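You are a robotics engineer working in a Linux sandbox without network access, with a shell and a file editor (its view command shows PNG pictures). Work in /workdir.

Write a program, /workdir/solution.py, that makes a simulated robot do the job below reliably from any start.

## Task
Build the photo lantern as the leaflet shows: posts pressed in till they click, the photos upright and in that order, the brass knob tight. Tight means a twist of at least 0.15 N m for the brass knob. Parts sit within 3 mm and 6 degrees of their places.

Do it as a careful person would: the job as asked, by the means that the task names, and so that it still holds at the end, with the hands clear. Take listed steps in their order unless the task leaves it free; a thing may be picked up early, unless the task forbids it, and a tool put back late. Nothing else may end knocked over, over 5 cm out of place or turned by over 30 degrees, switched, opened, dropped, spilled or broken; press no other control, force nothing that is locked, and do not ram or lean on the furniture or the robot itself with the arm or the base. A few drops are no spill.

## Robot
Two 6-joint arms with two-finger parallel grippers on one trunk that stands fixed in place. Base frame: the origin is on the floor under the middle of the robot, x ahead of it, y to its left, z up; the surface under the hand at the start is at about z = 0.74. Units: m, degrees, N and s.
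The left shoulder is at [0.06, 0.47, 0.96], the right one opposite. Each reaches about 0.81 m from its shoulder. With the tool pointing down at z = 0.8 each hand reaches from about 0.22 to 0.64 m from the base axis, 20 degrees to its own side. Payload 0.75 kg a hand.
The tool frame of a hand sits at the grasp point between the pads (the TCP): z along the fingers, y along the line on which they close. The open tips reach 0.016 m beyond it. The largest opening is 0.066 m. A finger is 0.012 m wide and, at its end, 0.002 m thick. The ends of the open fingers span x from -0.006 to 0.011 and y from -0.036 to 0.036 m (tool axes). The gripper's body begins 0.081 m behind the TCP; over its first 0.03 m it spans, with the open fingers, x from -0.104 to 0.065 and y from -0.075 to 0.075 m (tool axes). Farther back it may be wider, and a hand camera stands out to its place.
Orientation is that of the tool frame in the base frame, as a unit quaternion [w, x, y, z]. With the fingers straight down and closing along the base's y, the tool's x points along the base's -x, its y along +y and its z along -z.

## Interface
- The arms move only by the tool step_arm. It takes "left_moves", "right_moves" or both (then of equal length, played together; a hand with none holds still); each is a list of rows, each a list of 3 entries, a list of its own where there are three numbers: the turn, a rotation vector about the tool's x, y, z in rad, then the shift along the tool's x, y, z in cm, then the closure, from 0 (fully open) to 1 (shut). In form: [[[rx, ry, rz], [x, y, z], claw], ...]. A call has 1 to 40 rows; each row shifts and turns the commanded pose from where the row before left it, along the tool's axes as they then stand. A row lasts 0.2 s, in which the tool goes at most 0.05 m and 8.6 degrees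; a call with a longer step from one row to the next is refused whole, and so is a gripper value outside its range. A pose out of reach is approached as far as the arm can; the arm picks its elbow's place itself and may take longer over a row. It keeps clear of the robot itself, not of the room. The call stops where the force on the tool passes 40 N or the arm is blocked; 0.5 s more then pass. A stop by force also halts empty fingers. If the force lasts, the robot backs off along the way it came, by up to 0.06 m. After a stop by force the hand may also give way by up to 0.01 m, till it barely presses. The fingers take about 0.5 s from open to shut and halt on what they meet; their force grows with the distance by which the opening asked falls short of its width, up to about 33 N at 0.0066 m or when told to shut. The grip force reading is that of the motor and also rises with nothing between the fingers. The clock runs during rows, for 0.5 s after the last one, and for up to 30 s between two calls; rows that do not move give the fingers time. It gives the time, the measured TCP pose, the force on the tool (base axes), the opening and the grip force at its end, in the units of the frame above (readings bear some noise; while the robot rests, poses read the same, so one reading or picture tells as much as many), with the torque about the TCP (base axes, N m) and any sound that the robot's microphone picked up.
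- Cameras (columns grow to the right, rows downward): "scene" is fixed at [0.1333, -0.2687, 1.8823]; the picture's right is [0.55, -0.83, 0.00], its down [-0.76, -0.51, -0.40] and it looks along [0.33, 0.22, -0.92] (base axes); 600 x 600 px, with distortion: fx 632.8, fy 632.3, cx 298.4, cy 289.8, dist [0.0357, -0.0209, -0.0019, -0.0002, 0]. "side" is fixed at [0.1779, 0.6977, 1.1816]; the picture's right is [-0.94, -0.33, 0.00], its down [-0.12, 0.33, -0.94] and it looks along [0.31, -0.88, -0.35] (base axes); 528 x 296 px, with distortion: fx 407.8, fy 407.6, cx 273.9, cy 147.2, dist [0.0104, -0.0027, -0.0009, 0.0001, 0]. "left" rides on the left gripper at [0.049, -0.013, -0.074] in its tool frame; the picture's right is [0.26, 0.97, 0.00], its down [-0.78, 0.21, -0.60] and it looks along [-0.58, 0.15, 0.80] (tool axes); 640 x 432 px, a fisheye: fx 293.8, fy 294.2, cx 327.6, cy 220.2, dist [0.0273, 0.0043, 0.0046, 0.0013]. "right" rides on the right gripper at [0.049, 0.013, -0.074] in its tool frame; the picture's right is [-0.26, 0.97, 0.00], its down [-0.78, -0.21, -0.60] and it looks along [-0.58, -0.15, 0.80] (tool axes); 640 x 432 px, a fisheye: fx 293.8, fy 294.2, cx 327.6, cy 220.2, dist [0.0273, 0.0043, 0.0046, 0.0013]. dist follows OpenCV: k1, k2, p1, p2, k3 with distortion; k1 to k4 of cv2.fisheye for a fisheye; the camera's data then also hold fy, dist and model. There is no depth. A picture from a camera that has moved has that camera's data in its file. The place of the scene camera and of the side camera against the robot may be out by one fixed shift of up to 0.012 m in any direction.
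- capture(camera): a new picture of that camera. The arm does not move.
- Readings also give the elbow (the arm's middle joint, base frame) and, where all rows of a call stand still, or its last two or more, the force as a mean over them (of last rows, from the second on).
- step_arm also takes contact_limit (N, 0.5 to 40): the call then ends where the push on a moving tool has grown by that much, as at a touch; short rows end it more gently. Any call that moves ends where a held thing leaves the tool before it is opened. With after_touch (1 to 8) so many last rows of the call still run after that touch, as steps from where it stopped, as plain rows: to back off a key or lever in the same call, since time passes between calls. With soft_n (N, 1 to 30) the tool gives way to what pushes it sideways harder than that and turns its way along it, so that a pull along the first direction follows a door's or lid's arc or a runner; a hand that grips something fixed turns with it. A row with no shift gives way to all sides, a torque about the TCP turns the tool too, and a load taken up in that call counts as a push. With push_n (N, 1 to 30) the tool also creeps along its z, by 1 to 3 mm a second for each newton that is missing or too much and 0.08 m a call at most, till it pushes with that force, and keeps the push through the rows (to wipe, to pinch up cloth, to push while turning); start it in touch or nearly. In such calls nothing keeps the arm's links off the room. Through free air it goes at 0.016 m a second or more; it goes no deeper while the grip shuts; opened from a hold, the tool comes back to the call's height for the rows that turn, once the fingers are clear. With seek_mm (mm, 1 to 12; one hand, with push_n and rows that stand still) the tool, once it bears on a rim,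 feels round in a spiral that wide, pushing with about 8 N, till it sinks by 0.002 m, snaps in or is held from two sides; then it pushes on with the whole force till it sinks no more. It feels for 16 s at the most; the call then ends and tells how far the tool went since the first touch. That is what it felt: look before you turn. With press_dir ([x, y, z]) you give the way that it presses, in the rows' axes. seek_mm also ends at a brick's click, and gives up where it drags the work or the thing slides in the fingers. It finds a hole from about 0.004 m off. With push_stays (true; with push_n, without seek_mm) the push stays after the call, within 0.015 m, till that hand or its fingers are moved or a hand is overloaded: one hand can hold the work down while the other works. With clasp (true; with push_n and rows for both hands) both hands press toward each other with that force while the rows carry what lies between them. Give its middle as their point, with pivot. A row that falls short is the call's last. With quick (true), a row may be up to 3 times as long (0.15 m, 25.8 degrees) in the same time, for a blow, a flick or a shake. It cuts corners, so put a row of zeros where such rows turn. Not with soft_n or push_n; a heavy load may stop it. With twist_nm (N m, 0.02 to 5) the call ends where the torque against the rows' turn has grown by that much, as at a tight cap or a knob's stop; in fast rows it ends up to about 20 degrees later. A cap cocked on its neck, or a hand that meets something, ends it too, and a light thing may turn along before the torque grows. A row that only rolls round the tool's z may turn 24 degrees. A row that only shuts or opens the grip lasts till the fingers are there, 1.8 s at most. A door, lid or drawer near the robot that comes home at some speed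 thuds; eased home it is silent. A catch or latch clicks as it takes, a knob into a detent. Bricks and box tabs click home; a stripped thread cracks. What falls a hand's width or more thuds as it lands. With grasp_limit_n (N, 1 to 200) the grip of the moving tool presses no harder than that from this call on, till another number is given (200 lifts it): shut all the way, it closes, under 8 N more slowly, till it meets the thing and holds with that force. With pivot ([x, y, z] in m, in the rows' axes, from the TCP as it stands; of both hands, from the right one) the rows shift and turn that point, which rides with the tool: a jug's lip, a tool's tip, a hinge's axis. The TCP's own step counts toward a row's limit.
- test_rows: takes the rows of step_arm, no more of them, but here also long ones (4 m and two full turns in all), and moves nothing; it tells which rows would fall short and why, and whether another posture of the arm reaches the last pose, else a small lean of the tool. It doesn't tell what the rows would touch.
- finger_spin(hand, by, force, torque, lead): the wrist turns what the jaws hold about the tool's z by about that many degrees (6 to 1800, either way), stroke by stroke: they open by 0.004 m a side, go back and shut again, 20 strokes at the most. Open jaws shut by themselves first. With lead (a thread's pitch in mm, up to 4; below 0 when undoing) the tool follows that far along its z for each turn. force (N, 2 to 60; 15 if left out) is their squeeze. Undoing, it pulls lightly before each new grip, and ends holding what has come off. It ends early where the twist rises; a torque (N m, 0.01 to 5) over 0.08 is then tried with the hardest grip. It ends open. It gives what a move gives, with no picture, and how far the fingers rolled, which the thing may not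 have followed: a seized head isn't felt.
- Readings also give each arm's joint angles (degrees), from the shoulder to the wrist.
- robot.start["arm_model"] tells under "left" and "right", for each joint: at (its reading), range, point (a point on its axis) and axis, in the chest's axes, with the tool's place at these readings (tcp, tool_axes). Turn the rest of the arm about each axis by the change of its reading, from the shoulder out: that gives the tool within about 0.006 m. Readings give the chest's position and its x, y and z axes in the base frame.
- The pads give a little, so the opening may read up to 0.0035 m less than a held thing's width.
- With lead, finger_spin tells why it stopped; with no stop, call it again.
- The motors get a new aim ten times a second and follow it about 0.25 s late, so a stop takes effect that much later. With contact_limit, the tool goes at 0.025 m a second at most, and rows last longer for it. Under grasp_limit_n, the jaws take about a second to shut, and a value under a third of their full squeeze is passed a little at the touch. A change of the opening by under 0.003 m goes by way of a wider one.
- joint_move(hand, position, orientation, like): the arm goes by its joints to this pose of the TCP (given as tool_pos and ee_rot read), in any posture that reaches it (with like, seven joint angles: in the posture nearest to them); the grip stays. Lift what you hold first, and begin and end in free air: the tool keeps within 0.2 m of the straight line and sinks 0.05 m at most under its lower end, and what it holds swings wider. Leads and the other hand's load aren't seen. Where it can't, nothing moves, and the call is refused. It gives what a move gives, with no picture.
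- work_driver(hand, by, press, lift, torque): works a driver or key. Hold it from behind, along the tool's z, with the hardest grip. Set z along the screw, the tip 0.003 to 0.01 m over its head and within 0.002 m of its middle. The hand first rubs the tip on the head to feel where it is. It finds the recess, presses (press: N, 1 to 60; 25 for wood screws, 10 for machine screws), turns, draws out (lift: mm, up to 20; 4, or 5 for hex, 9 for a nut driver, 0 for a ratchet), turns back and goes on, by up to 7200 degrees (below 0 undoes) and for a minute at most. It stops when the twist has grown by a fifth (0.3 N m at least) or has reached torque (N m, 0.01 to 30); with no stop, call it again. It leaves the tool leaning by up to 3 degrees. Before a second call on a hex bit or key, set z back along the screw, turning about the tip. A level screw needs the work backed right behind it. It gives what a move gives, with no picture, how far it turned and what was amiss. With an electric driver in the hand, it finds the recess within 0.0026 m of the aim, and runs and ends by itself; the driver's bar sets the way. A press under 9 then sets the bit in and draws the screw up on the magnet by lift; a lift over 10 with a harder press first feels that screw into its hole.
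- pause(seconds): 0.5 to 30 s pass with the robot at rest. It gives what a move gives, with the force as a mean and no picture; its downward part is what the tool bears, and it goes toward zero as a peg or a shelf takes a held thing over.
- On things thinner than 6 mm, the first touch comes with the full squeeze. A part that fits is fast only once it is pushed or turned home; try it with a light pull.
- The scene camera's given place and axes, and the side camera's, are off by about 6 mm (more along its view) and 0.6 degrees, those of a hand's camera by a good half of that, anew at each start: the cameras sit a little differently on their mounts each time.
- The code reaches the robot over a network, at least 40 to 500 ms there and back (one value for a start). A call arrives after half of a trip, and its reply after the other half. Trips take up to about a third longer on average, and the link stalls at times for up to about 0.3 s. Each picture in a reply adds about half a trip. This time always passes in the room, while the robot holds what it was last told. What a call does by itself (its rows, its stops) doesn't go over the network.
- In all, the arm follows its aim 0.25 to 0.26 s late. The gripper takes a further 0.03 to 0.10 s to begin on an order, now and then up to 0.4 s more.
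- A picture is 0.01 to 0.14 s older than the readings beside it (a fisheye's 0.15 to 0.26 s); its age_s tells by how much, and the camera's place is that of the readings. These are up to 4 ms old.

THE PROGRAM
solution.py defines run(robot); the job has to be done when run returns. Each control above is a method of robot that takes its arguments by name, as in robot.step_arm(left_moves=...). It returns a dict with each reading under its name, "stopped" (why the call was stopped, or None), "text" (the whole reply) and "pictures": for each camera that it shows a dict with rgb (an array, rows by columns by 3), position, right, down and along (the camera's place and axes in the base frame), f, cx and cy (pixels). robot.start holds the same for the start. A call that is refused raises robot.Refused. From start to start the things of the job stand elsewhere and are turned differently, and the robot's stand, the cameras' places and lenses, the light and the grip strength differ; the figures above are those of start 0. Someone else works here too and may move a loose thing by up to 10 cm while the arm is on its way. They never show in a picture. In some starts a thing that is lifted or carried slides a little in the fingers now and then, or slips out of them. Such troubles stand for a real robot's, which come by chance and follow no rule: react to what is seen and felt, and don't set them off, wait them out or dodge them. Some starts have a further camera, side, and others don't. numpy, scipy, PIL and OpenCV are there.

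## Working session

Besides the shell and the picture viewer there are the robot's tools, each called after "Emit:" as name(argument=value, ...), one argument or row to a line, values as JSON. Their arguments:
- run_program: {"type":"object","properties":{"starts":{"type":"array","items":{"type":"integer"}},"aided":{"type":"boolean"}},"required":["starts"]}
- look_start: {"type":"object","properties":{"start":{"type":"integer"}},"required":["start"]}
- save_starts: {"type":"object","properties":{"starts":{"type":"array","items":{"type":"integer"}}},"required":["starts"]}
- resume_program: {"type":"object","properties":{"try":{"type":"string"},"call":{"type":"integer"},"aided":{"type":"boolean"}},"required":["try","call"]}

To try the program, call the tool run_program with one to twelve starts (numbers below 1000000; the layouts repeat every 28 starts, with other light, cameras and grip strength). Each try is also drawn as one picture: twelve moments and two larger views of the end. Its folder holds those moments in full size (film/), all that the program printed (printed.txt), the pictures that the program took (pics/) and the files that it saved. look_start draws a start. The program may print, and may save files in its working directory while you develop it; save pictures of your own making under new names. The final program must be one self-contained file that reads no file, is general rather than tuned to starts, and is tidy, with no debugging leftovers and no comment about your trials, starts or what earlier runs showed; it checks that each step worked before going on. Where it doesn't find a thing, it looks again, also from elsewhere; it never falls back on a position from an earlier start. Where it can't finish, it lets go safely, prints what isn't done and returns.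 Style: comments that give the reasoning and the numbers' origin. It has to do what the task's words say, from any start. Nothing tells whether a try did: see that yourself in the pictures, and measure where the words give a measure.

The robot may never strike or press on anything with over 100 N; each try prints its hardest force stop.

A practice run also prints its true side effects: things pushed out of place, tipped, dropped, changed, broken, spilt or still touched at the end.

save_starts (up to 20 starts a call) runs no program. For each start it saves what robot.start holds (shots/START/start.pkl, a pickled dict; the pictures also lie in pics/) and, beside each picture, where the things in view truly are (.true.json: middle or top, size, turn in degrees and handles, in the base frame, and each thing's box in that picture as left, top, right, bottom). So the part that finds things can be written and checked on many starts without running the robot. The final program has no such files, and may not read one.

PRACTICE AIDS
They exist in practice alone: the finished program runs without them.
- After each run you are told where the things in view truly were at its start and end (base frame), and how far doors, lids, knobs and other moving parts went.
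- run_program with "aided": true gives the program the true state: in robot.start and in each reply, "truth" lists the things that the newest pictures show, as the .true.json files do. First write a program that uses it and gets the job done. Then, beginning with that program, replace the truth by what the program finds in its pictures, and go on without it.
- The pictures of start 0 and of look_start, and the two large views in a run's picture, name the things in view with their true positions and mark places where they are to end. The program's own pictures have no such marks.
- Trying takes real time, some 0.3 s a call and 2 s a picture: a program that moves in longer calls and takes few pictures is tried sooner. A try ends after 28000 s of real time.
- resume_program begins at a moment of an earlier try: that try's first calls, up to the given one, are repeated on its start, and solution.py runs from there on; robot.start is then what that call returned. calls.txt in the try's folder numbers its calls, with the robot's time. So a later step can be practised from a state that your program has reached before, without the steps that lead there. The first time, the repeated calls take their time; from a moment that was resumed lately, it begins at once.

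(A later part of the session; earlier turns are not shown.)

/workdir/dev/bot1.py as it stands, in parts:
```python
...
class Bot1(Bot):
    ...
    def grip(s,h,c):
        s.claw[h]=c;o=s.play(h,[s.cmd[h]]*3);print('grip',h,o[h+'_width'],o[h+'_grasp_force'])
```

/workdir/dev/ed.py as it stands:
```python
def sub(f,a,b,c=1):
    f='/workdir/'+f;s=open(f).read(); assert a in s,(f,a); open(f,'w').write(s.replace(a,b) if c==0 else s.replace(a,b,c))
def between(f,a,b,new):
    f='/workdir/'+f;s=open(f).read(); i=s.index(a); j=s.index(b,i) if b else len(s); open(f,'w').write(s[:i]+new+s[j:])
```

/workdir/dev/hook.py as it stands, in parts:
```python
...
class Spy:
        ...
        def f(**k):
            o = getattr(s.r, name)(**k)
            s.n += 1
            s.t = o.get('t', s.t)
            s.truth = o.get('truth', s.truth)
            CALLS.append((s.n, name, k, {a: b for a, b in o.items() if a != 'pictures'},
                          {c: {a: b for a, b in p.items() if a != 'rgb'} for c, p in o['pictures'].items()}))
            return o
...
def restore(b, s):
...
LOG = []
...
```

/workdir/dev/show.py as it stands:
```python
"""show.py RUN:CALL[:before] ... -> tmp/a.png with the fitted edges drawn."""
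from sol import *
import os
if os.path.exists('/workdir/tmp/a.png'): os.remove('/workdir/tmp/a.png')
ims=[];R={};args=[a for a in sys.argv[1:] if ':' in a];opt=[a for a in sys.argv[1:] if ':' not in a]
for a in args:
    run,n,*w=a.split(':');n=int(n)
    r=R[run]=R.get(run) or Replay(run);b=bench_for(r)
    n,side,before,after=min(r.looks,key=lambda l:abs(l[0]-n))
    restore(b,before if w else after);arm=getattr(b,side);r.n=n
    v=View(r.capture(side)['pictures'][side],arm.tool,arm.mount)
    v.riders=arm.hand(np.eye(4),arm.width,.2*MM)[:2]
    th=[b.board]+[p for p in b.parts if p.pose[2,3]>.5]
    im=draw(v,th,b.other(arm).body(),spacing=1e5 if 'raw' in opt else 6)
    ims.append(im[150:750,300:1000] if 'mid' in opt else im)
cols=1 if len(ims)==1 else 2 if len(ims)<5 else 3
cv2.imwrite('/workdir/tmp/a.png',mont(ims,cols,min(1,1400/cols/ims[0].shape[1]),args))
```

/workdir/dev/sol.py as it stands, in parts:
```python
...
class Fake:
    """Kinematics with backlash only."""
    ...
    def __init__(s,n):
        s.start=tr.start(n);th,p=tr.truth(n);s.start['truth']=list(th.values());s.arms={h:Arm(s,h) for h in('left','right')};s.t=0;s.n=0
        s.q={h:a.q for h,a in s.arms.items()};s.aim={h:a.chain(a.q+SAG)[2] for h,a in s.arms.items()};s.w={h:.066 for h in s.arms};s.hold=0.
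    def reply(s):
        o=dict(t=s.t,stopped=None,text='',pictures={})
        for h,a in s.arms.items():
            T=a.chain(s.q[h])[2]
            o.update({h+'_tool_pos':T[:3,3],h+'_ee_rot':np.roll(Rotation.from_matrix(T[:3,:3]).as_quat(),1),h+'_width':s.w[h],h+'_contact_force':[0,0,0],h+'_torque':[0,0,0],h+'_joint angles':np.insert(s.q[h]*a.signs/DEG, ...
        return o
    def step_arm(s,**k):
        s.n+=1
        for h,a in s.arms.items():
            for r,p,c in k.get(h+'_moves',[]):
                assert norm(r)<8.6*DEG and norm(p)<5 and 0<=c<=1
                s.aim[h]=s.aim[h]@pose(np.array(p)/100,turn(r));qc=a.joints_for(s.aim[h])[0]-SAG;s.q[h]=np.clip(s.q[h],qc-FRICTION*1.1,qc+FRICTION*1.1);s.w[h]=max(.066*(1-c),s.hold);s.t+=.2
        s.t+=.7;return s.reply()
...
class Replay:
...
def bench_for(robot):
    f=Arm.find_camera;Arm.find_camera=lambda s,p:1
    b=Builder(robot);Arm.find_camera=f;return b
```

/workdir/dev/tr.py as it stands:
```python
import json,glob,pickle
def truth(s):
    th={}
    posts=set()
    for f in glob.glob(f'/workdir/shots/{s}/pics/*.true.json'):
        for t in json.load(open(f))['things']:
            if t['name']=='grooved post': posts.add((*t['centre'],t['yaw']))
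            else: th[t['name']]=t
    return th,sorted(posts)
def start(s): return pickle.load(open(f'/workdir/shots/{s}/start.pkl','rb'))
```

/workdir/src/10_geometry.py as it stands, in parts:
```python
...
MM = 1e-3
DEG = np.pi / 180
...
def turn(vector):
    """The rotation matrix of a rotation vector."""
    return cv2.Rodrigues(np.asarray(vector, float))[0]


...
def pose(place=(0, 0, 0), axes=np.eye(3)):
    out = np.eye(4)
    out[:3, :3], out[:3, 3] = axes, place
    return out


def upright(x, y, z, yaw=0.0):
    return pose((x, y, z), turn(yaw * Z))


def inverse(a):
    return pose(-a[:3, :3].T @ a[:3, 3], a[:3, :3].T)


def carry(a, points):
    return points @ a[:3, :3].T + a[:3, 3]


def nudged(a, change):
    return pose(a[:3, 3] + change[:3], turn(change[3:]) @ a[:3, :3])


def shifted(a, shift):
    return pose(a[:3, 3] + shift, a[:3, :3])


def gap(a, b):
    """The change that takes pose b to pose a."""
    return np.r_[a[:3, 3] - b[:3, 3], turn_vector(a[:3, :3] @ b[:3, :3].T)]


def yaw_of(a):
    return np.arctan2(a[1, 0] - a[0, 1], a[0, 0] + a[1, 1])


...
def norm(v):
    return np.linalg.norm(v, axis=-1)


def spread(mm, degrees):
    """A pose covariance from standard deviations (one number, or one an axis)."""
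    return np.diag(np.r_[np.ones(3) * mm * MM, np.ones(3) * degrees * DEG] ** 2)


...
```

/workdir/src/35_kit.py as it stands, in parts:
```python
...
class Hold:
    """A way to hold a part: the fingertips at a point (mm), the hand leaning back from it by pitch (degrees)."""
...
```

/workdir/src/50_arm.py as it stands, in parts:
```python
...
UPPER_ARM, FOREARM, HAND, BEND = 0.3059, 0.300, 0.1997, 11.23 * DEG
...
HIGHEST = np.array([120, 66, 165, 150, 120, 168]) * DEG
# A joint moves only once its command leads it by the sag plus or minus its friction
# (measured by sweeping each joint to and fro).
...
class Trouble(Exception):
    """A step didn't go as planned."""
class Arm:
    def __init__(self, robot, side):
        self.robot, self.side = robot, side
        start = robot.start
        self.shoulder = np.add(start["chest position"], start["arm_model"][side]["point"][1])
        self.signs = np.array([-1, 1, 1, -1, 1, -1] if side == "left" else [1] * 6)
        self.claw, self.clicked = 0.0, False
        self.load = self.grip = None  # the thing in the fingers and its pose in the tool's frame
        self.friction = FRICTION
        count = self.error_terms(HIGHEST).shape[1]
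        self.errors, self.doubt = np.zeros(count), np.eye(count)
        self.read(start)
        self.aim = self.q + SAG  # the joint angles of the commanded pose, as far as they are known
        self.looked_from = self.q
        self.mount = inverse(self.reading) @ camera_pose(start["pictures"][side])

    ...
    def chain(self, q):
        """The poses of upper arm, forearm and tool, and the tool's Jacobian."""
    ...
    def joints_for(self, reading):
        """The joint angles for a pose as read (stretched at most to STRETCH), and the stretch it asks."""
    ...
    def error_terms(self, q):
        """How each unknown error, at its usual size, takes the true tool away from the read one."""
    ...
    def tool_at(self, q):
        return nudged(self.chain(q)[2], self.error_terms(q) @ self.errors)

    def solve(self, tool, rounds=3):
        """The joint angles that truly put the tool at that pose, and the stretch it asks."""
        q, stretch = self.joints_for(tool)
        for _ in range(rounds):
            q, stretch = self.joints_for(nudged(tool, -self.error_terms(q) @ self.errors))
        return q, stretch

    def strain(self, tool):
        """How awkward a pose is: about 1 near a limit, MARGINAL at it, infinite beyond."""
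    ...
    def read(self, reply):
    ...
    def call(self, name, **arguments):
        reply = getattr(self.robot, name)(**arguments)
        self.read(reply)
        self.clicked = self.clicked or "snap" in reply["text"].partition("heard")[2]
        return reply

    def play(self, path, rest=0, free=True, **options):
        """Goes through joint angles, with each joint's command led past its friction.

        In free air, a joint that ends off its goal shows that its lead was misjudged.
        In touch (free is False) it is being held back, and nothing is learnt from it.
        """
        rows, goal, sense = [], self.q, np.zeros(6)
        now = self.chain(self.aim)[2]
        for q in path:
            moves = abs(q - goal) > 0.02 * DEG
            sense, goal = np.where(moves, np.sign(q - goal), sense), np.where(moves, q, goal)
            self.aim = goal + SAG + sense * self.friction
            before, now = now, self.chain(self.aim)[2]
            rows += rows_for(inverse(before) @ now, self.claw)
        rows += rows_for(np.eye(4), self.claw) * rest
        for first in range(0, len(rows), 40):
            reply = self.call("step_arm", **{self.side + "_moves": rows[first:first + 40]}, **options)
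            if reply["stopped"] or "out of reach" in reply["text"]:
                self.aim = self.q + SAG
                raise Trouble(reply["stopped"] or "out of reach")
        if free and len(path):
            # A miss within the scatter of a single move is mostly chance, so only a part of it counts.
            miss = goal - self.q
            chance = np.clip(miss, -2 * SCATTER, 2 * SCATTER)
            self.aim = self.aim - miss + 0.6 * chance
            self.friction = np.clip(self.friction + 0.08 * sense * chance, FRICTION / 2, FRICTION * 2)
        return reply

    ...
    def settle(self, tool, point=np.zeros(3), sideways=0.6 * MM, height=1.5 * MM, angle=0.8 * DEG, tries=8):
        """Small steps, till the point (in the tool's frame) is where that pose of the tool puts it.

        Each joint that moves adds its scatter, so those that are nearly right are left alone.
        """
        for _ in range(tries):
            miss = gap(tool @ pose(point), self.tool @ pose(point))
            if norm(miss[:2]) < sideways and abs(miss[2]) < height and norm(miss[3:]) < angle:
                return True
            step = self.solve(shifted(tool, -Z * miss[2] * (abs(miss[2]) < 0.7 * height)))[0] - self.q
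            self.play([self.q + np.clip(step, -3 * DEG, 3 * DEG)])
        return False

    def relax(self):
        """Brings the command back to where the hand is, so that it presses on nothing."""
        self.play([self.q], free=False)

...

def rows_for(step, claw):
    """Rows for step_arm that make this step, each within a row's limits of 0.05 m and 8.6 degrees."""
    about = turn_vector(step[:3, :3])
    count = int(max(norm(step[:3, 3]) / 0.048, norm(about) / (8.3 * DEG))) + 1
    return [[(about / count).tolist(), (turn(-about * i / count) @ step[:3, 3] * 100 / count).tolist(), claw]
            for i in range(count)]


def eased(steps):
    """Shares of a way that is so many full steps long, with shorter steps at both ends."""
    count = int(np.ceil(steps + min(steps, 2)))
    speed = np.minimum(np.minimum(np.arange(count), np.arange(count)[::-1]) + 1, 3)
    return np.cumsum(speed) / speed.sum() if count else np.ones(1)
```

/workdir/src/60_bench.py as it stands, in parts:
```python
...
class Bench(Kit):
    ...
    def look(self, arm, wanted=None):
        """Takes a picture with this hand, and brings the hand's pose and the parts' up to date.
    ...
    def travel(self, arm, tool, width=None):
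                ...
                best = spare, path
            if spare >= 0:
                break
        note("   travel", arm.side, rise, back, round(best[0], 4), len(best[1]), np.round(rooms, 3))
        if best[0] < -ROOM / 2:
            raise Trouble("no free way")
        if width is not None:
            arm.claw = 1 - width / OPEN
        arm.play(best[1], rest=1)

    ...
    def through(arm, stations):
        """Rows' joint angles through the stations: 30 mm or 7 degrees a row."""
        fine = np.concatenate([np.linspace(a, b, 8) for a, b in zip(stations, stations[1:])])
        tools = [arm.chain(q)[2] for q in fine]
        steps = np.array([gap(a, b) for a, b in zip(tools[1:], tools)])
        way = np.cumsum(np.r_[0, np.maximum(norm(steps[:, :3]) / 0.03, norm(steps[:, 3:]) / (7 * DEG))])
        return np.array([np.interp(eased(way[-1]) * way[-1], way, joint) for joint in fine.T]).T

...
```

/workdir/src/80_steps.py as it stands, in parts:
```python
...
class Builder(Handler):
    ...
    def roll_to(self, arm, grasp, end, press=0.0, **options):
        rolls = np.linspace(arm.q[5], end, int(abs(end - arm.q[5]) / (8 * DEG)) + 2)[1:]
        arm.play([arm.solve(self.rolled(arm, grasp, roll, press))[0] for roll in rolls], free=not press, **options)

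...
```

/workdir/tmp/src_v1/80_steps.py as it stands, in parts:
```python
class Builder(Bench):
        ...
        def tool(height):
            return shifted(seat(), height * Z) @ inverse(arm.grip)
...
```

```bash
cd /workdir && for s in 4 6 9; do echo start $s; grep -h -A1 "travel" runs/015_start$s/log.txt | grep look | cut -c1-66 | head -24 | paste - - ; done
```

```text
start 4
  #4 t20 look r [-3.5 11.9 -2.7] [-0.4  1.8  1.5] 0.62  1.4s	  #7 t26 look l [-6.3  8.1  1.7] [-3.9 -3.3  2.9] 0.52 boa:0.37/53
  #11 t51 look r [4.7 0.5 5.5] [0.2 0.4 0.1] 0.58  BAS=0.70/261 1.	  #33 t85 look r [-0.  -0.4 -1.5] [0.  0.4 0.2] 0.76  POS=0.76/175
  #45 t104 look r [ 0.5 -0.5  0.2] [ 0.  -0.3 -0.1] POS=0.67/268 0	  #61 t125 look r [-0.4  0.  -0.7] [-0.1  0.   0. ] 0.76  POS=0.74
  #73 t144 look r [0.4 0.6 1.1] [ 0.2 -0.1  0. ] POS=0.62/260 0.64	  #87 t165 look r [-0.7 -0.4 -1.1] [-0.2  0.1 -0.1] 0.77  POS=0.78
  #98 t183 look r [-0.2 -0.1  0.1] [ 0. -0.  0.] POS=0.61/263 0.61	  #117 t207 look r [-0.5 -0.1 -0.7] [-0.1  0.1  0. ] 0.81  POS=0.8
  #129 t226 look r [0.2 0.9 0.9] [ 0.3 -0.1  0. ] POS=0.55/258 0.6	  #145 t248 look r [-0.6 -1.  -0.7] [-0.2 -0.2 -0.2] 0.73  VOT=0.4
  #164 t274 look r [ 1.1 -0.3  1. ] [0.1 0.1 0.1] VOT=0.51/124 0.5	  #191 t318 look l [-5.7  3.4 -3.2] [ 0.  -1.4  1.3] 0.66  GRE=0.7
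  #203 t337 look l [ 1.7 -1.2 -5.1] [ 0.2 -0.2  0.1] GRE=0.77/148 	  #211 t349 look l [ 2.2 -7.1  2.4] [-0.1  0.1 -0.6] GRE=0.76/149 
  #248 t396 look l [-0.5  1.1 -1.4] [0.3 0.  0.1] 0.65  GRE=0.79/1	  #259 t414 look l [ 1.7 -2.3  1. ] [-0.4 -0.  -0.1] GRE=0.77/154 
  #302 t464 look l [ 0.3 -3.7 -2.4] [-0.   0.1 -0.4] 0.70  BLU=0.7	  #321 t489 look l [-3.8  3.1  2. ] [-0.6  0.8 -0.4] BLU=0.69/144 
  #350 t528 look l [ 0.3 -1.2 -1.7] [-0.1 -0.2  0. ] 0.61  ORA=0.6	  #360 t547 look l [0.6 0.3 1.6] [-0.4  0.2  0. ] ORA=0.72/138 0.6
  #387 t584 look l [-1.   0.3 -3.7] [0.4 0.  0.2] 0.63  WHI=0.70/1	  #406 t610 look l [1.5 0.7 3. ] [-0.1 -0.  -0.2] WHI=0.56/150 0.5
start 6
  #5 t21 look r [ 8.   6.6 -1.1] [ 1.9 -0.9 -2.9] 0.52  1.4s	  #8 t27 look l [ 8.1  0.5 -0.5] [-1.5 -0.5  1.1] 0.48 boa:0.32/47
  #12 t58 look l [ 1.8 -0.8  1.4] [-0.3 -0.2  0.1] 0.58  BAS=0.67/	  #37 t109 look r [ 0.8 -2.7 -1.2] [-0.5  0.3 -0.3] 0.73  POS=0.75
  #48 t127 look r [ 0.2 -2.3 -2.4] [-0.5 -0.1 -0.1] POS=0.65/238 0	  #68 t152 look r [ 0.1 -0.3  1.1] [ 0.  -0.  -0.1] 0.74  POS=0.76
  #82 t175 look r [-0.5 -1.  -2.3] [-0.2  0.   0.1] POS=0.63/241 0	  #103 t201 look r [0.3 0.1 1.3] [ 0.1  0.  -0. ] 0.75  POS=0.77/1
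  #118 t222 look r [ 0.1 -0.3 -1.6] [-0.   0.1 -0. ] POS=0.60/236 	  #132 t242 look r [-0.3 -0.5  0.7] [ 0.1 -0.  -0.1] 0.80  POS=0.7
  #144 t261 look r [-0.3 -0.1 -1.7] [-0.1  0.  -0. ] POS=0.57/242 	  #164 t286 look r [-0.5 -0.  -0.7] [-0.1  0.1  0.1] 0.60 pos:0.34
  #180 t308 look r [-0.7  1.  -0. ] [0.  0.  0.1] VOT=0.55/119 0.5	  #202 t349 look l [-0.5 -0.  -1. ] [ 0.  -0.1  0. ] 0.58  GRE=0.6
  #214 t366 look l [ 0.3 -0.3  0.3] [ 0.  -0.1  0.1] GRE=0.68/116 	  #246 t409 look l [-0.6 -0.3 -1.7] [ 0.1  0.1 -0. ] 0.60  BLU=0.7
  #258 t428 look l [1.1 0.1 1.6] [-0.1  0.1  0. ] BLU=0.71/117 0.5	  #290 t469 look l [ 0.1  0.4 -0.5] [-0.   0.  -0.1] 0.53  ORA=0.6
  #300 t487 look l [0.2 0.7 0.5] [-0.1 -0.1 -0. ] ORA=0.70/117 0.6	  #332 t528 look l [-0.3 -0.2 -1.5] [0.1 0.2 0. ] 0.57  WHI=0.65/7
  #345 t549 look l [ 0.4 -0.3  1.1] [-0.1  0.   0.1] WHI=0.62/126 	  #374 t590 look l [-0.2 -0.1 -1. ] [ 0.1  0.1 -0.1] 0.59  DEC=0.6
  #387 t609 look l [0.4 0.  0.4] [-0.1 -0.1  0. ] DEC=0.57/291 0.6	  #395 t623 look l [-0.7  0.1 -0.7] [ 0.1  0.1 -0. ] DEC=0.63/289 
start 9
  #5 t21 look r [  5.6 -10.6   0.7] [-3.2 -1.   5.1] 0.60  1.4s	  #8 t28 look l [-0.1 -4.6 -1.3] [ 1.5  2.8 -3.3] 0.58  1.3s
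  #12 t54 look r [-5.2  0.4 -1.5] [0.  0.5 0. ] 0.56  BAS=0.63/300	  #36 t90 look r [-0.9  0.3  0.7] [ 0.2 -0.2  0.1] 0.72  POS=0.74/
  #48 t111 look r [ 0.  -0.1 -0.8] [-0.1 -0.  -0. ] POS=0.64/274 0	  #69 t137 look r [-0.3 -0.3 -0.1] [-0. -0.  0.] 0.75  POS=0.74/16
  #81 t157 look r [-0.5  0.2 -0.3] [ 0.1  0.  -0. ] POS=0.59/271 0	  #100 t182 look r [ 0.1 -0.3  0.5] [-0.1 -0.   0. ] 0.76  POS=0.7
  #111 t200 look r [-0.  -0.3 -2.4] [-0.   0.1  0. ] POS=0.61/274 	  #130 t224 look r [-0.5 -0.7  0.3] [-0.1  0.1  0. ] 0.78  POS=0.7
  #141 t244 look r [-0.1  0.  -1.4] [0.  0.1 0. ] POS=0.56/271 0.6	  #154 t264 look r [ 0.2 -0.4 -0.3] [-0.1 -0.1 -0. ] 0.61  VOT=0.5
  #168 t284 look r [-0.7 -0.3 -0.3] [ 0.  -0.   0.1] VOT=0.53/132 	  #193 t328 look l [ 5.4 -0.8  2. ] [-0.4  0.3 -0.7] 0.58  GRE=0.7
  #207 t348 look l [ 1.  -0.1 -0.5] [ 0.1 -0.   0.1] GRE=0.73/151 	  #239 t390 look l [-0.3  0.2  0.5] [-0.1  0.2  0. ] 0.62  BLU=0.6
  #251 t409 look l [ 0.1 -0.5 -0.2] [ 0.2  0.1 -0.1] BLU=0.70/126 	  #284 t452 look l [ 0.   0.3 -0.1] [0.  0.1 0. ] 0.52  ORA=0.57/8
  #296 t472 look l [-0.2  0.5 -0.5] [ 0.1  0.  -0. ] ORA=0.67/126 	  #320 t507 look l [-0.   0.3  0.3] [ 0.1 -0.  -0. ] 0.54  WHI=0.6
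  #340 t534 look l [-0.1 -0.5  0. ] [-0.  -0.1 -0.1] WHI=0.62/148 	  #365 t570 look l [ 0.1  0.4 -0.3] [ 0.1  0.  -0. ] 0.61  DEC=0.7
  #379 t591 look l [-0.2  0.1 -0.1] [-0.   0.  -0.1] DEC=0.64/306 	  #387 t605 look l [-0.2  0.2 -0.1] [-0.  0. -0.] DEC=0.61/304 0.3
```

```bash
cd /workdir/dev && export OMP_NUM_THREADS=1 && cat > an10.py <<'E'
from sol import *
from scipy.optimize import least_squares
W=1/np.r_[[.7*MM]*3,[.15*DEG]*3]
for run in sys.argv[1:]:
    r=Replay(run)
    for i,side in enumerate(('right','left')):
        a=Arm(r,side)
        L=[(n,l['arms'][i]['q'],l['arms'][i]['tool']) for n,s,_,l in r.looks if s==side][1:]
        if run=='015_start4':L=[l for l in L if l[0]!=203]
        if run=='015_start9':L=[l for l in L if l[0]<385]
        T=[a.error_terms(q)[:,:-6] for _,q,_ in L];C=[a.chain(q) for _,q,_ in L]
        def lin(x): return np.array([gap(t,nudged(c[2],A@x[:20])) for (_,q,t),A,c in zip(L,T,C)])
        def non(x,play=0):
            out=[]
            for (_,q,t),c in zip(L,C):
                dq=x[:6]*np.array([.7,.7,.7,2.5,2.5,2.5])*DEG;dq[1:5]-=c[3][2,1:5]*2*DEG*x[6:10]
                if play:
                    com=c[2][:3,:3]@[.01,0,-.1];g=c[3][2]+np.cross(c[3][3:].T,com)[:,2]
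                    dq[3:]+=np.tanh(g[3:]/.003)*x[20:23]*.5*DEG
                m=a.chain(q+dq)[2]@pose(x[10:13]*5*MM,turn(x[13:16]*DEG))
                m=pose(x[16:19]*(13*MM,13*MM,2*MM)+.45*X,turn(x[19]*.7*DEG*Z))@pose(-.45*X)@m
                out.append(gap(t,m))
            return np.array(out)
        res=[]
        for f in(lin,non,lambda x:non(x,1)):
            s=least_squares(lambda x:np.r_[(f(x)*W).ravel(),x],np.zeros(23),max_nfev=6);R=f(s.x)
            res.append('%.2f %.2f max %.1f'%(R[:,:3].std()/MM,R[:,3:].std()/DEG,norm(R[:,:3]).max()/MM))
        print(run,side[0],len(L),' | '.join(res),s.x[:6].round(1),s.x[6:10].round(1),s.x[20:].round(1))
E
python3 an10.py 015_start4 015_start6 015_start0 015_start9
```

```text
015_start4 r 38 0.29 0.08 max 1.0 | 0.28 0.07 max 1.0 | 0.27 0.07 max 1.0 [ 0.1 -0.9  0.7  0.2  0.7 -0.6] [0.3 0.1 0.6 0.2] [0.1 0.1 0.2]
015_start4 l 80 0.87 0.14 max 7.4 | 0.84 0.14 max 7.5 | 0.83 0.12 max 7.1 [ 0.7 -0.8 -0.4 -1.1 -1.5 -0.7] [ 0.4 -0.8  0.2 -1.4] [0.5 0.1 1. ]
015_start6 r 27 0.45 0.06 max 1.2 | 0.44 0.06 max 1.2 | 0.44 0.06 max 1.2 [-0.4 -0.1  0.7  0.6 -0.6  0.9] [ 0.2 -0.5  0.2  0.5] [-0.1  0.1 -0.2]
015_start6 l 70 0.27 0.04 max 1.1 | 0.27 0.04 max 1.1 | 0.27 0.04 max 1.1 [ 0.5 -0.3  0.6 -0.5 -0.4 -0.2] [-0.1 -0.1  0.2  0.3] [ 0. -0. -0.]
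015_start0 r 33 0.23 0.04 max 0.8 | 0.23 0.04 max 0.8 | 0.24 0.04 max 0.9 [ 0.3  0.2 -0.5  0.4 -0.5 -0.7] [ 0.   0.  -0.1  0.1] [-0.1 -0.   0.2]
015_start0 l 52 0.49 0.07 max 2.6 | 0.50 0.07 max 2.6 | 0.49 0.07 max 2.5 [-0.4  0.5 -0.7  1.2  0.8 -0. ] [ 0.2 -0.3 -0.  -0.1] [ 0.1 -0.3 -0.3]
015_start9 r 32 0.25 0.05 max 0.8 | 0.25 0.05 max 0.8 | 0.25 0.05 max 0.8 [ 0.8  0.4 -0.1 -1.2  0.  -1.3] [ 0.1 -0.4  0.4 -0.4] [ 0.2 -0.1  0.2]
015_start9 l 33 0.26 0.04 max 0.9 | 0.29 0.05 max 0.9 | 0.29 0.05 max 1.0 [ 0.1  0.3 -0.4  0.3  1.3  1.2] [-0.   0.5 -0.  -0.2] [-0.  -0.2 -0.2]
```

```bash
cd /workdir/dev && export OMP_NUM_THREADS=1 && cat > an11.py <<'E'
from sol import *
r=Replay('015_start4');a=Arm(r,'left')
L=[(n,l['arms'][1]['q'],l['arms'][1]['tool'],l['things'][0]['own']) for n,s,_,l in r.looks if s=='left'][1:]
W=1/np.r_[[.7*MM]*3,[.15*DEG]*3]
A=np.concatenate([a.error_terms(l[1])[:,:-6]*W[:,None] for l in L]+[np.eye(20)]);b=np.concatenate([gap(l[2],a.chain(l[1])[2])*W for l in L]+[np.zeros(20)])
x=np.linalg.lstsq(A,b,rcond=None)[0];R=(b-A@x)[:-20].reshape(-1,6)/W
for l,e in list(zip(L,R))[:42]: print(l[0],(l[1]/DEG).round(),(e[:3]/MM).round(1),(e[3:]/DEG).round(1),(l[3][:3,3]/MM).round(1),round(yaw_of(l[3])/DEG,1))
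E
python3 an11.py
```

```text
191 [-24.  25.  93. -33.  53.  89.] [-0.2 -0.3 -1.7] [-0.1 -0.1 -0. ] [358.8 -11.7 748.9] 76.4
195 [-27.  33.  88. -33.  52.  88.] [-0.3 -0.3 -1.4] [-0.1 -0.  -0.1] [358.8 -11.9 748.9] 76.4
200 [-26.  31.  87. -32.  55.  86.] [-0.3 -0.2 -1.1] [-0.2  0.   0. ] [358.7 -12.  748.9] 76.4
203 [-47.  55.  19. -23.  94.  55.] [-0.4 -0.1 -1.5] [-0.  0. -0.] [358.7 -12.  748.9] 76.4
208 [-47.  50.  23. -23.  95.  55.] [-1.3  6.2 -3.7] [-0.2 -0.2  0.7] [358.7 -12.  748.9] 76.4
211 [-27.  31.  86. -32.  55.  85.] [-0.  -0.1 -1.5] [-0.2  0.  -0.1] [358.7 -12.  748.9] 76.4
217 [-26.  31.  88. -33.  53.  87.] [-0.1 -0.1 -1.6] [-0.2  0.  -0.1] [358.7 -12.  748.9] 76.4
225 [-26.  31.  88. -32.  53.  86.] [-0.2 -0.2 -1.2] [-0.3  0.  -0. ] [358.7 -12.  748.9] 76.4
243 [-24.  27.  90. -32.  56.  88.] [-0.1 -0.1 -1.5] [-0.2  0.  -0. ] [358.7 -12.  748.9] 76.4
248 [-22.  25.  98. -44.  51. 101.] [-0.5 -0.2 -2.1] [-0.1  0.1 -0.1] [358.6 -12.  749. ] 76.3
251 [-24.  31.  94. -46.  48. 103.] [-0.6 -0.4 -1.7] [-0.2  0.1 -0.1] [358.6 -12.1 749. ] 76.3
256 [-25.  30.  92. -44.  50.  99.] [-0.4 -0.1 -1.5] [-0.2  0.1  0. ] [358.6 -12.1 749. ] 76.4
259 [-45.  46.  36. -30.  82.  63.] [-0.3  0.9 -1.2] [-0.1 -0.1  0.5] [358.5 -11.7 749. ] 76.3
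263 [-45.  45.  42. -31.  79.  65.] [ 0.   0.3 -0.6] [-0.2 -0.1  0.4] [358.6 -11.6 749. ] 76.3
275 [-45.  44.  43. -31.  79.  66.] [ 0.1  0.5 -0.9] [-0.2 -0.   0.4] [358.8 -11.6 748.9] 76.3
294 [-45.  47.  59. -36.  63.  78.] [ 0.3 -0.   0.1] [-0.1  0.1  0.1] [358.9 -11.4 748.9] 76.4
299 [-42.  41.  63. -36.  67.  79.] [ 0.3 -0.1 -0. ] [-0.1  0.1  0.2] [358.8 -11.5 748.9] 76.3
302 [-12.  44.  55. -14.  80.  83.] [ 0.2 -1.  -2.3] [-0.   0.1  0.1] [358.8 -11.5 748.9] 76.3
306 [-14.  46.  58. -14.  72.  84.] [-0.4 -1.2 -2.3] [-0.   0.1  0. ] [358.8 -11.5 748.9] 76.3
318 [-14.  45.  57. -14.  75.  83.] [-0.3 -1.4 -1.7] [-0.   0.1  0.1] [359.  -11.6 748.9] 76.3
321 [-59.  34.  52.  14.  86. -43.] [0.6 0.8 0.9] [0.  0.1 0. ] [358.9 -11.4 748.8] 76.4
325 [-59.  35.  53.  15.  84. -44.] [0.7 0.9 0.9] [-0.1  0.2  0.1] [359.  -11.4 748.8] 76.4
342 [-59.  38.  69.  17.  66. -49.] [0.1 0.2 1. ] [-0.   0.1 -0.1] [359.2 -11.4 748.8] 76.3
347 [-60.  33.  68.  17.  71. -48.] [0.5 0.7 1.1] [0.  0.1 0. ] [359.2 -11.4 748.8] 76.3
350 [-16.  19.  97. -15.  60.  85.] [ 0.2 -0.9 -1.1] [-0.2  0.  -0.1] [359.2 -11.4 748.8] 76.3
353 [-18.  25.  97. -16.  54.  86.] [-0.3 -0.7 -1.4] [-0.1  0.1 -0. ] [359.2 -11.4 748.8] 76.3
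357 [-18.  22.  96. -15.  57.  84.] [-0. -1. -1.] [-0.2 -0.  -0.1] [359.2 -11.4 748.8] 76.3
360 [-57.  36.  49.  -9.  89.  50.] [0.7 0.3 0.9] [-0.5  0.1  0.1] [359.  -11.6 748.8] 76.4
363 [-57.  35.  54.  -9.  85.  50.] [0.9 0.4 1. ] [-0.5  0.1  0.1] [359.  -11.6 748.8] 76.4
379 [-57.  38.  68. -11.  68.  55.] [ 0.6 -0.3  1.1] [-0.4 -0.   0.1] [358.9 -11.6 748.7] 76.4
384 [-56.  34.  67. -10.  73.  54.] [0.6 0.  1. ] [-0.4  0.1  0.1] [359.  -11.8 748.7] 76.4
387 [-17.  48.  56. -35.  70.  89.] [-0.1 -0.5 -2.6] [0.2 0.  0.1] [358.8 -12.1 748.7] 76.4
393 [-20.  52.  55. -37.  64.  90.] [-0.7 -0.7 -2.4] [0.1 0.  0.1] [358.7 -12.2 748.7] 76.5
403 [-20.  50.  54. -36.  67.  88.] [-0.6 -0.5 -1.9] [0.1 0.1 0.2] [358.5 -12.3 748.7] 76.4
406 [-71.  41.  45.  35.  77. -57.] [0.4 0.8 0.7] [-0.   0.2  0.1] [358.4 -12.2 748.7] 76.7
410 [-71.  42.  46.  36.  76. -60.] [0.3 0.7 1. ] [-0.1  0.2  0.2] [358.5 -12.1 748.7] 76.7
423 [-71.  42.  47.  36.  75. -61.] [0.4 0.7 1.1] [-0.1  0.2  0.1] [358.6 -11.9 748.6] 76.7
442 [-71.  46.  62.  41.  61. -72.] [-0.1 -0.5  1.9] [-0.   0.2  0.2] [358.5 -11.8 748.6] 76.3
447 [-74.  39.  66.  41.  64. -73.] [ 0.5 -0.1  2. ] [-0.1  0.2  0.1] [358.4 -11.8 748.6] 76.3
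500 [-55.  16. 117.  28.  40. -64.] [ 0.2 -0.1  0.1] [ 0.   0.1 -0.1] [359.5 -11.4 748.9] 76.4
504 [-52.  24. 116.  32.  34. -68.] [-0.2 -0.6  0.5] [ 0.1  0.1 -0.1] [359.5 -11.5 748.9] 76.5
510 [-52.  20. 115.  29.  37. -63.] [ 0.1 -0.4  0.8] [ 0.1  0.  -0.1] [359.5 -11.6 748.9] 76.4
```

```bash
cd /workdir/dev && export OMP_NUM_THREADS=1 && cat > an12.py <<'E'
from sol import *
r=Replay('015_start4');a=Arm(r,'left')
for n in range(199,213):
    _,nm,k,o,p=r.calls[n]
    if 'left_tool_pos' not in o: print(n,nm,{c:v['age_s'] for c,v in p.items()});continue
    a.read(o);g=gap(a.reading,a.chain(a.q)[2]);print(n,nm,o['t'],o['left_joint angles'],o['left_tool_pos'],(g[:3]/MM).round(1),o['left_contact_force'],[l[:150] for l in o.get('text','').split('\n') if not l.startswith(('left','right','chest','t:','truth'))])
E
python3 an12.py; python3 show.py 015_start4:203 015_start4:208
```

```text
199 step_arm 329.7 [26.4, 30.7, 0.0, 87.2, 31.6, 54.6, -85.6] [0.4762, 0.1678, 0.8705] [-0.  0. -0.] [-0.6, -0.2, -3.4] []
200 pause 330.8 [26.4, 30.7, 0.0, 87.1, 31.6, 54.6, -85.6] [0.4764, 0.1677, 0.8713] [-0. -0.  0.] [-0.4, 0.2, -2.4] []
201 capture {'left': 0.178}
202 step_arm 335.6 [46.5, 54.9, 0.0, 19.4, 23.6, 94.2, -55.3] [0.4176, -0.023, 0.9845] [-0.  0. -0.] [2.7, -2.8, 0.1] []
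203 pause 336.7 [46.6, 55.4, 0.0, 19.5, 23.3, 93.7, -55.4] [0.4192, -0.0242, 0.9796] [ 0. -0.  0.] [5.7, -4.0, -0.2] []
204 capture {'left': 0.18}
205 pause 339.1 [46.6, 54.8, 0.0, 20.0, 23.3, 93.5, -55.5] [0.4186, -0.024, 0.9831] [-0.  0. -0.] [3.4, -2.9, 0.6] []
206 pause 340.1 [46.6, 54.8, 0.0, 20.1, 23.3, 93.5, -55.5] [0.4185, -0.024, 0.9832] [-0.  0. -0.] [2.2, -3.0, -0.5] []
207 step_arm 342.3 [46.6, 49.8, 0.0, 23.8, 23.0, 94.3, -54.5] [0.4105, -0.0147, 1.0123] [-0.  0. -0.] [-1.3, 0.2, -2.7] []
208 pause 343.4 [46.6, 50.1, 0.0, 22.9, 23.1, 94.5, -54.5] [0.4113, -0.0151, 1.0146] [-0.  0. -0.] [0.4, -0.8, -1.4] []
209 capture {'left': 0.191}
210 step_arm 348.3 [26.8, 30.7, 0.0, 85.7, 31.9, 54.8, -85.4] [0.48, 0.1606, 0.8788] [-0.  0. -0.] [-3.2, 2.1, -0.1] []
211 pause 349.4 [26.8, 30.7, 0.0, 85.6, 31.9, 54.8, -85.4] [0.4806, 0.1603, 0.8791] [-0. -0. -0.] [-4.1, 1.5, -0.5] []
212 capture {'left': 0.163}
```

View /workdir/tmp/a.png

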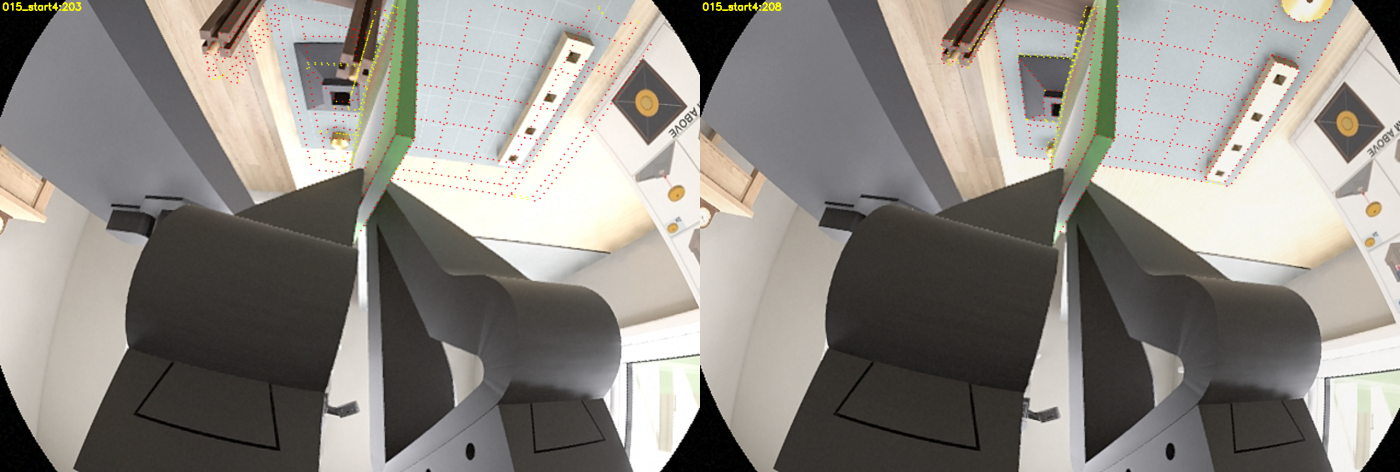

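```bash
cd /workdir/dev && export OMP_NUM_THREADS=1 && cat > an12.py <<'E'
from sol import *
r=Replay('015_start4');b=bench_for(r);a=b.left
for n,s,bef,aft in r.looks:
    if s=='left' and n in(7,191,200,203,208,259,263,294,302,321,350,406,442):
        restore(b,aft)
        if n==203:
            restore(b,bef);r.n=n-1;a.doubt=np.eye(len(a.doubt));b.look(a);print(LOG[-1])
        g=gap(a.tool,a.chain(a.q)[2]);w=carry(a.tool,-HAND*Z)-carry(a.chain(a.q)[2],-HAND*Z)
        print(n,(a.q/DEG).round(),(g[:3]/MM).round(1),(g[3:]/DEG).round(1),'wrist',(w/MM).round(1),'stretch %.4f true %.4f'%(a.joints_for(a.chain(a.q)[2])[1],a.joints_for(a.tool)[1]))
for run in ('015_start0','015_start1','015_start6','015_start9','015_start10'):
    r=Replay(run);print(run,[ (n,s[0],round(l['arms'][s=='left']['q'][2]/DEG)) for n,s,_,l in r.looks if l['arms'][s=='left']['q'][2]<38*DEG])
E
python3 an12.py
```

```text
7 [-15. -21. 116.  -1.  84. -16.] [-6.   8.1  1.8] [-3.9 -3.3  2.9] wrist [-18.1  21.2   0.8] stretch 0.3700 true 0.3560
191 [-24.  25.  93. -33.  53.  89.] [-2.9 15.   4.9] [-2.9 -2.   5.7] wrist [-19.   22.8  -0.6] stretch 0.4581 true 0.4323
200 [-26.  31.  87. -32.  55.  86.] [-3.2 13.9  5.3] [-3.1 -1.8  5.7] wrist [-18.5  23.1  -0.1] stretch 0.4778 true 0.4517
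  #203 t0 look l [ 5.6 -0.  15. ] [-2.6 -3.2  1. ] GRE=0.77/148 0.63  1.5s
203 [-47.  55.  19. -23.  94.  55.] [-9.6  8.5 27.4] [-7.7 -2.6  4. ] wrist [-24.1  33.9  16. ] stretch 0.6043 true 0.5715
208 [-47.  50.  23. -23.  95.  55.] [-14.8  13.6   5.2] [-5.   0.1  3.9] wrist [-20.5  30.9  -2.8] stretch 0.6027 true 0.5681
259 [-45.  46.  36. -30.  82.  63.] [-11.1   9.3   9.6] [-4.7  0.3  4.5] wrist [-19.2  25.1   0.2] stretch 0.5914 true 0.5621
263 [-45.  45.  42. -31.  79.  65.] [-9.9  8.7 10.1] [-4.7  0.3  4.6] wrist [-18.3  24.6   0.6] stretch 0.5845 true 0.5561
294 [-45.  47.  59. -36.  63.  78.] [-5.3  8.9  8.9] [-3.8 -0.1  5.5] wrist [-16.4  22.8   1.4] stretch 0.5542 true 0.5270
302 [-12.  44.  55. -14.  80.  83.] [-6.3 13.7  2.2] [-3.4 -3.   4.2] wrist [-20.3  24.8  -1.3] stretch 0.5632 true 0.5388
321 [-59.  34.  52.  14.  86. -43.] [-15.3   4.7   2.6] [-6.   0.3  1.5] wrist [-14.5  23.4   2.1] stretch 0.5689 true 0.5449
350 [-16.  19.  97. -15.  60.  85.] [-4.7 12.7  3.5] [-3.3 -3.   4.8] wrist [-19.3  22.7  -0.3] stretch 0.4438 true 0.4204
406 [-71.  41.  45.  35.  77. -57.] [-18.5   5.3   1.7] [-6.   1.6 -0.1] wrist [-13.9  22.    2.5] stretch 0.5796 true 0.5571
442 [-71.  46.  62.  41.  61. -72.] [-20.7   4.8   0.3] [-5.9  2.5  0.7] wrist [-14.   19.5   3.5] stretch 0.5484 true 0.5262
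015_start0 [(511, 'l', 26), (525, 'l', 20), (530, 'l', 23), (535, 'l', 22), (540, 'l', 25), (545, 'l', 21)]
015_start1 []
015_start6 []
015_start9 []
015_start10 [(236, 'r', 37)]
```

```bash
cd /workdir && cp -r src tmp/src_v2 && cd dev && cat > e1.py <<'E'
from ed import *
between('src/50_arm.py','# A joint moves only once','OPEN = ','''# A joint moves only once its command leads it by its sag plus or minus its friction (measured by
# moving to and fro). The sag is per metre of level distance from the joint to the tool.
SAG = np.array([0, 2.8, 1.2, 2, 2, 0]) * DEG
FRICTION = np.array([0.14, 1.18, 0.41, 0.08, 0.22, 0.1]) * DEG
# The tool wanders by 0.4 mm while it moves in rows up to this long, and by three times as much in rows of 30 mm.
GENTLE = 5 * MM
WANDER = spread(0.4, 0.1)
''')
sub('src/50_arm.py','self.aim = self.q + SAG  # the','self.aim = self.balanced(self.q)  # the')
between('src/50_arm.py','    def play(self','    def relax(','''    def balanced(self, q):
        """The command that just carries the arm's weight at these joint angles."""
        return q + SAG * self.chain(q)[3][2]

    def play(self, path, rest=0, free=True, pace=GENTLE, **options):
        """Goes through joint angles, with each joint's command led past its friction.

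        In free air, a joint that ends off its goal shows that its lead was misjudged.
        In touch (free is False) it is being held back, and nothing is learnt from it.
        """
        rows, goal, sense = [], self.q, np.zeros(6)
        now = self.chain(self.aim)[2]
        for q in path:
            moves = abs(q - goal) > 0.02 * DEG
            sense, goal = np.where(moves, np.sign(q - goal), sense), np.where(moves, q, goal)
            self.aim = self.balanced(goal) + sense * self.friction
            before, now = now, self.chain(self.aim)[2]
            rows += rows_for(inverse(before) @ now, self.claw, pace)
        rows += rows_for(np.eye(4), self.claw, pace) * rest
        for first in range(0, len(rows), 40):
            reply = self.call("step_arm", **{self.side + "_moves": rows[first:first + 40]}, **options)
            if reply["stopped"] or "out of reach" in reply["text"]:
                self.aim = self.balanced(self.q)
                raise Trouble(reply["stopped"] or "out of reach")
        if free and len(path):
            # A miss within the tool's wander is mostly chance, so only a part of it counts.
            to_joints = np.linalg.inv(self.chain(goal)[3])
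            miss, wander = goal - self.q, 2 * np.diag(to_joints @ WANDER @ to_joints.T) ** 0.5
            chance = np.clip(miss, -wander, wander)
            self.aim = self.aim - miss + P1 * chance
            self.friction = np.clip(self.friction + 0.08 * sense * chance, FRICTION / 2, FRICTION * 2)
        return reply

    def glide(self, tool, step=8 * MM, **options):
        """Along a straight line, easing in and out."""
        change = gap(tool, self.tool)
        shares = eased(max(norm(change[:3]), 0.15 * norm(change[3:])) / step)
        path = [self.solve(nudged(self.tool, share * change))[0] for share in shares]
        return self.play(path, pace=max(GENTLE, 1.1 * step), **options)

    def settle(self, tool, point=np.zeros(3), sideways=0.6 * MM, height=1.5 * MM, angle=0.8 * DEG, tries=8):
        """Small steps, till the point (in the tool's frame) is where that pose of the tool puts it.

        Each joint that moves takes up some of the wander, so the shoulder and the elbow stay if the rest can do it.
        """
        allowed = np.r_[sideways, sideways, height, angle, angle, angle]

        def badness(miss):
            return max(norm(miss[:2]), abs(miss[2]), norm(miss[3:]))

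        for _ in range(tries):
            miss = gap(tool @ pose(point), self.tool @ pose(point)) / allowed
            if badness(miss) < 1:
                return True
            jacobian = self.chain(self.q)[3]
            jacobian[:3] += np.cross(jacobian[3:].T, self.tool[:3, :3] @ point).T
            for staying in STAY:
                effect = jacobian / allowed[:, None]
                effect[:, staying] = 0
                step = np.linalg.pinv(effect) @ miss
                if badness(miss - effect @ step) < P2:
                    break
            self.play([self.q + step / max(1, abs(step).max() / (3 * DEG))])
        return False

''')
sub('src/50_arm.py','''def rows_for(step, claw):
    """Rows for step_arm that make this step, each within a row's limits of 0.05 m and 8.6 degrees."""''','''P1, P2, STAY = .6, .7, ([1, 2], [1], [])


def rows_for(step, claw, pace):
    """Rows for step_arm that make this step, each no longer than pace and within a row's limit of 8.6 degrees."""''')
sub('src/50_arm.py','norm(step[:3, 3]) / 0.048','norm(step[:3, 3]) / pace')
sub('src/60_bench.py','arm.play(best[1], rest=1)','arm.play(best[1], rest=1, pace=48 * MM)')
sub('src/80_steps.py','for roll in rolls], free=not press, **options)','for roll in rolls], free=not press, **options)')
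sub('dev/sol.py','a.chain(a.q+SAG)[2]','a.chain(a.balanced(a.q))[2]')
sub('dev/sol.py','qc=a.joints_for(s.aim[h])[0]-SAG;','''qc=a.joints_for(s.wander(h,r,p))[0]-(a.balanced(s.q[h])-s.q[h])*1.05;''')
sub('dev/sol.py','    def reply(s):','''    noise=0;rng=np.random.default_rng(0);nz=np.zeros(6);amp=1
    def wander(s,h,r,p):
        if s.noise and (norm(p)>.005 or norm(r)>.01*DEG):
            s.nz=.82*s.nz+.57*s.rng.normal(size=6);s.amp=np.hypot(1,norm(p)/1.15)
        return nudged(s.aim[h],s.noise*s.nz*np.r_[[.45*MM*s.amp]*3,[.11*DEG]*3])
    def reply(s):''')
E
python3 e1.py && cat > st.py <<'E'
from sol import *
def trial(name,hover=2,tol=(.5,1,.6),step=4,N=120,**g):
    globals().update(g)
    r=Fake(4);r.noise=1.1;a=Arm(r,'left');rng=np.random.default_rng(1);out=[];T=[];ok=[]
    for i in range(N):
        h=Hold((0,0,88),rng.uniform(10,40),0,rng.choice([0,-90])+rng.uniform(-10,10)).tool
        g=upright(.35+rng.uniform(-.04,.04),.02+rng.uniform(-.04,.04),.88);grip=inverse(h);pt=grip[:3,3]
        if a.strain(shifted(g,.02*Z)@h)>3: continue
        over=lambda z:shifted(g,z*MM*Z)@h
        a.play(Bench.through(a,[a.q,a.solve(over(20))[0]]),pace=.048);a.glide(over(4),5*MM);t=r.t
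        g=shifted(g,rng.normal(size=3)*.5*MM)
        ok.append(a.settle(over(hover),pt,tol[0]*MM,tol[1]*MM,tol[2]*DEG));T.append(r.t-t)
        track=[carry(a.tool,pt)-g[:3,3]];f=r.wander
        def w(*k):
            track.append(carry(a.tool_at(r.q['left']),pt)-g[:3,3]);return f(*k)
        r.wander=w;a.glide(over(track[0][2]/MM-step),6*MM,free=False);r.wander=f;track.append(carry(a.tool,pt)-g[:3,3]);k=np.array(track)
        z=np.minimum.accumulate(k[:,2]);out.append([np.interp(0,-z,k[:,j])/MM for j in(0,1)]+[(k[-1,2]-k[0,2])/MM+step])
    out=np.array(out);print('%-22s'%name,'ok %.2f time %.1f'%(np.mean(ok),np.mean(T)),'rms',(out**2).mean(0)**.5,'>1mm %.2f'%(norm(out[:,:2])>1).mean(),flush=True)
S=([1,2],[1],[])
if sys.argv[1]=='0':
    trial('all',P1=.6,P2=.7,STAY=([],))
    trial('stay12',P1=.6,P2=.7,STAY=S)
    trial('stay1',P1=.6,P2=.7,STAY=S[1:])
    trial('stay12 P1 .85',P1=.85,P2=.7,STAY=S)
else:
    trial('stay12 P1 .3',P1=.3,P2=.7,STAY=S)
    trial('stay12 h1.5',hover=1.5,P1=.6,P2=.7,STAY=S)
    trial('stay12 tol.35',tol=(.35,1,.7),P1=.6,P2=.7,STAY=S)
    trial('nosettle',tol=(5,5,5),step=7,P1=.85,P2=.7,STAY=S)
E
export OMP_NUM_THREADS=1; python3 st.py 0 & python3 st.py 1; wait
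```

```text
stay12 P1 .3           ok 0.97 time 2.8 rms [0.53 0.56 1.13] >1mm 0.17
all                    ok 0.97 time 2.8 rms [0.53 0.56 1.13] >1mm 0.17
stay12 h1.5            ok 0.96 time 3.2 rms [0.44 0.47 1.13] >1mm 0.09
stay12                 ok 0.94 time 3.0 rms [0.5  0.57 1.08] >1mm 0.17
stay1                  ok 0.97 time 3.1 rms [0.51 0.6  1.05] >1mm 0.18
stay12 tol.35          ok 0.77 time 4.5 rms [0.59 0.61 1.36] >1mm 0.24
nosettle               ok 1.00 time 0.0 rms [0.62 0.65 0.93] >1mm 0.22
stay12 P1 .85          ok 0.89 time 3.2 rms [0.55 0.62 1.17] >1mm 0.23
```

```bash
cd /workdir/dev && sed -i 's/globals().update(g)/sys.modules["sol"].__dict__.update(g)/; s/N=120/N=250/' st.py && export OMP_NUM_THREADS=1; python3 st.py 0 & python3 st.py 1; wait
```

```text
stay12 P1 .3           ok 0.98 time 2.9 rms [0.54 0.64 1.28] >1mm 0.20
all                    ok 0.93 time 3.7 rms [0.46 0.53 0.95] >1mm 0.15
stay12 h1.5            ok 0.94 time 3.1 rms [0.5  0.57 1.09] >1mm 0.16
stay12                 ok 0.95 time 3.1 rms [0.51 0.58 1.03] >1mm 0.17
stay12 tol.35          ok 0.84 time 4.0 rms [0.58 0.66 1.12] >1mm 0.26
stay1                  ok 0.94 time 3.3 rms [0.53 0.6  1.21] >1mm 0.21
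nosettle               ok 1.00 time 0.0 rms [0.67 0.75 0.9 ] >1mm 0.36
stay12 P1 .85          ok 0.94 time 3.2 rms [0.55 0.58 1.1 ] >1mm 0.21
```

```bash
cd /workdir/dev && cat > e1.py <<'E'
from ed import *
old=open('/workdir/tmp/src_v2/50_arm.py').read()
s=old[old.index('    def settle('):old.index('    def relax(')]
s=s.replace('''puts it.

        Each joint that moves adds its scatter, so those that are nearly right are left alone.
        """''','''puts it."""''')
between('src/50_arm.py','    def settle(','    def relax(',s.replace('-Z * miss[2] * (abs(miss[2]) < 0.7 * height)','-Z * miss[2] * (abs(miss[2]) < P2 * height)'))
E
python3 e1.py; cat >> st.py <<'E'
E
sed -i '/^S=/,$d' st.py; cat >> st.py <<'E'
if sys.argv[1]=='0':
    trial('orig',P1=.6,P2=.7)
    trial('no slack',P1=.6,P2=0)
    trial('no slack P1 .8',P1=.8,P2=0)
else:
    trial('no slack P1 .4',P1=.4,P2=0)
    trial('no slack h1.5 step3',hover=1.5,step=3.5,P1=.6,P2=0)
    trial('no slack tol .4',tol=(.4,1.2,.7),P1=.6,P2=0)
E
export OMP_NUM_THREADS=1; python3 st.py 0 & python3 st.py 1; wait
```

```text
no slack P1 .4         ok 0.93 time 3.6 rms [0.53 0.55 1.02] >1mm 0.19
orig                   ok 0.92 time 4.0 rms [0.48 0.57 0.92] >1mm 0.15
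no slack h1.5 step3    ok 0.93 time 3.7 rms [0.48 0.54 0.97] >1mm 0.16
no slack               ok 0.95 time 3.7 rms [0.48 0.57 0.97] >1mm 0.15
no slack tol .4        ok 0.83 time 4.6 rms [0.52 0.59 1.01] >1mm 0.19
no slack P1 .8         ok 0.90 time 4.0 rms [0.47 0.55 1.01] >1mm 0.15
```

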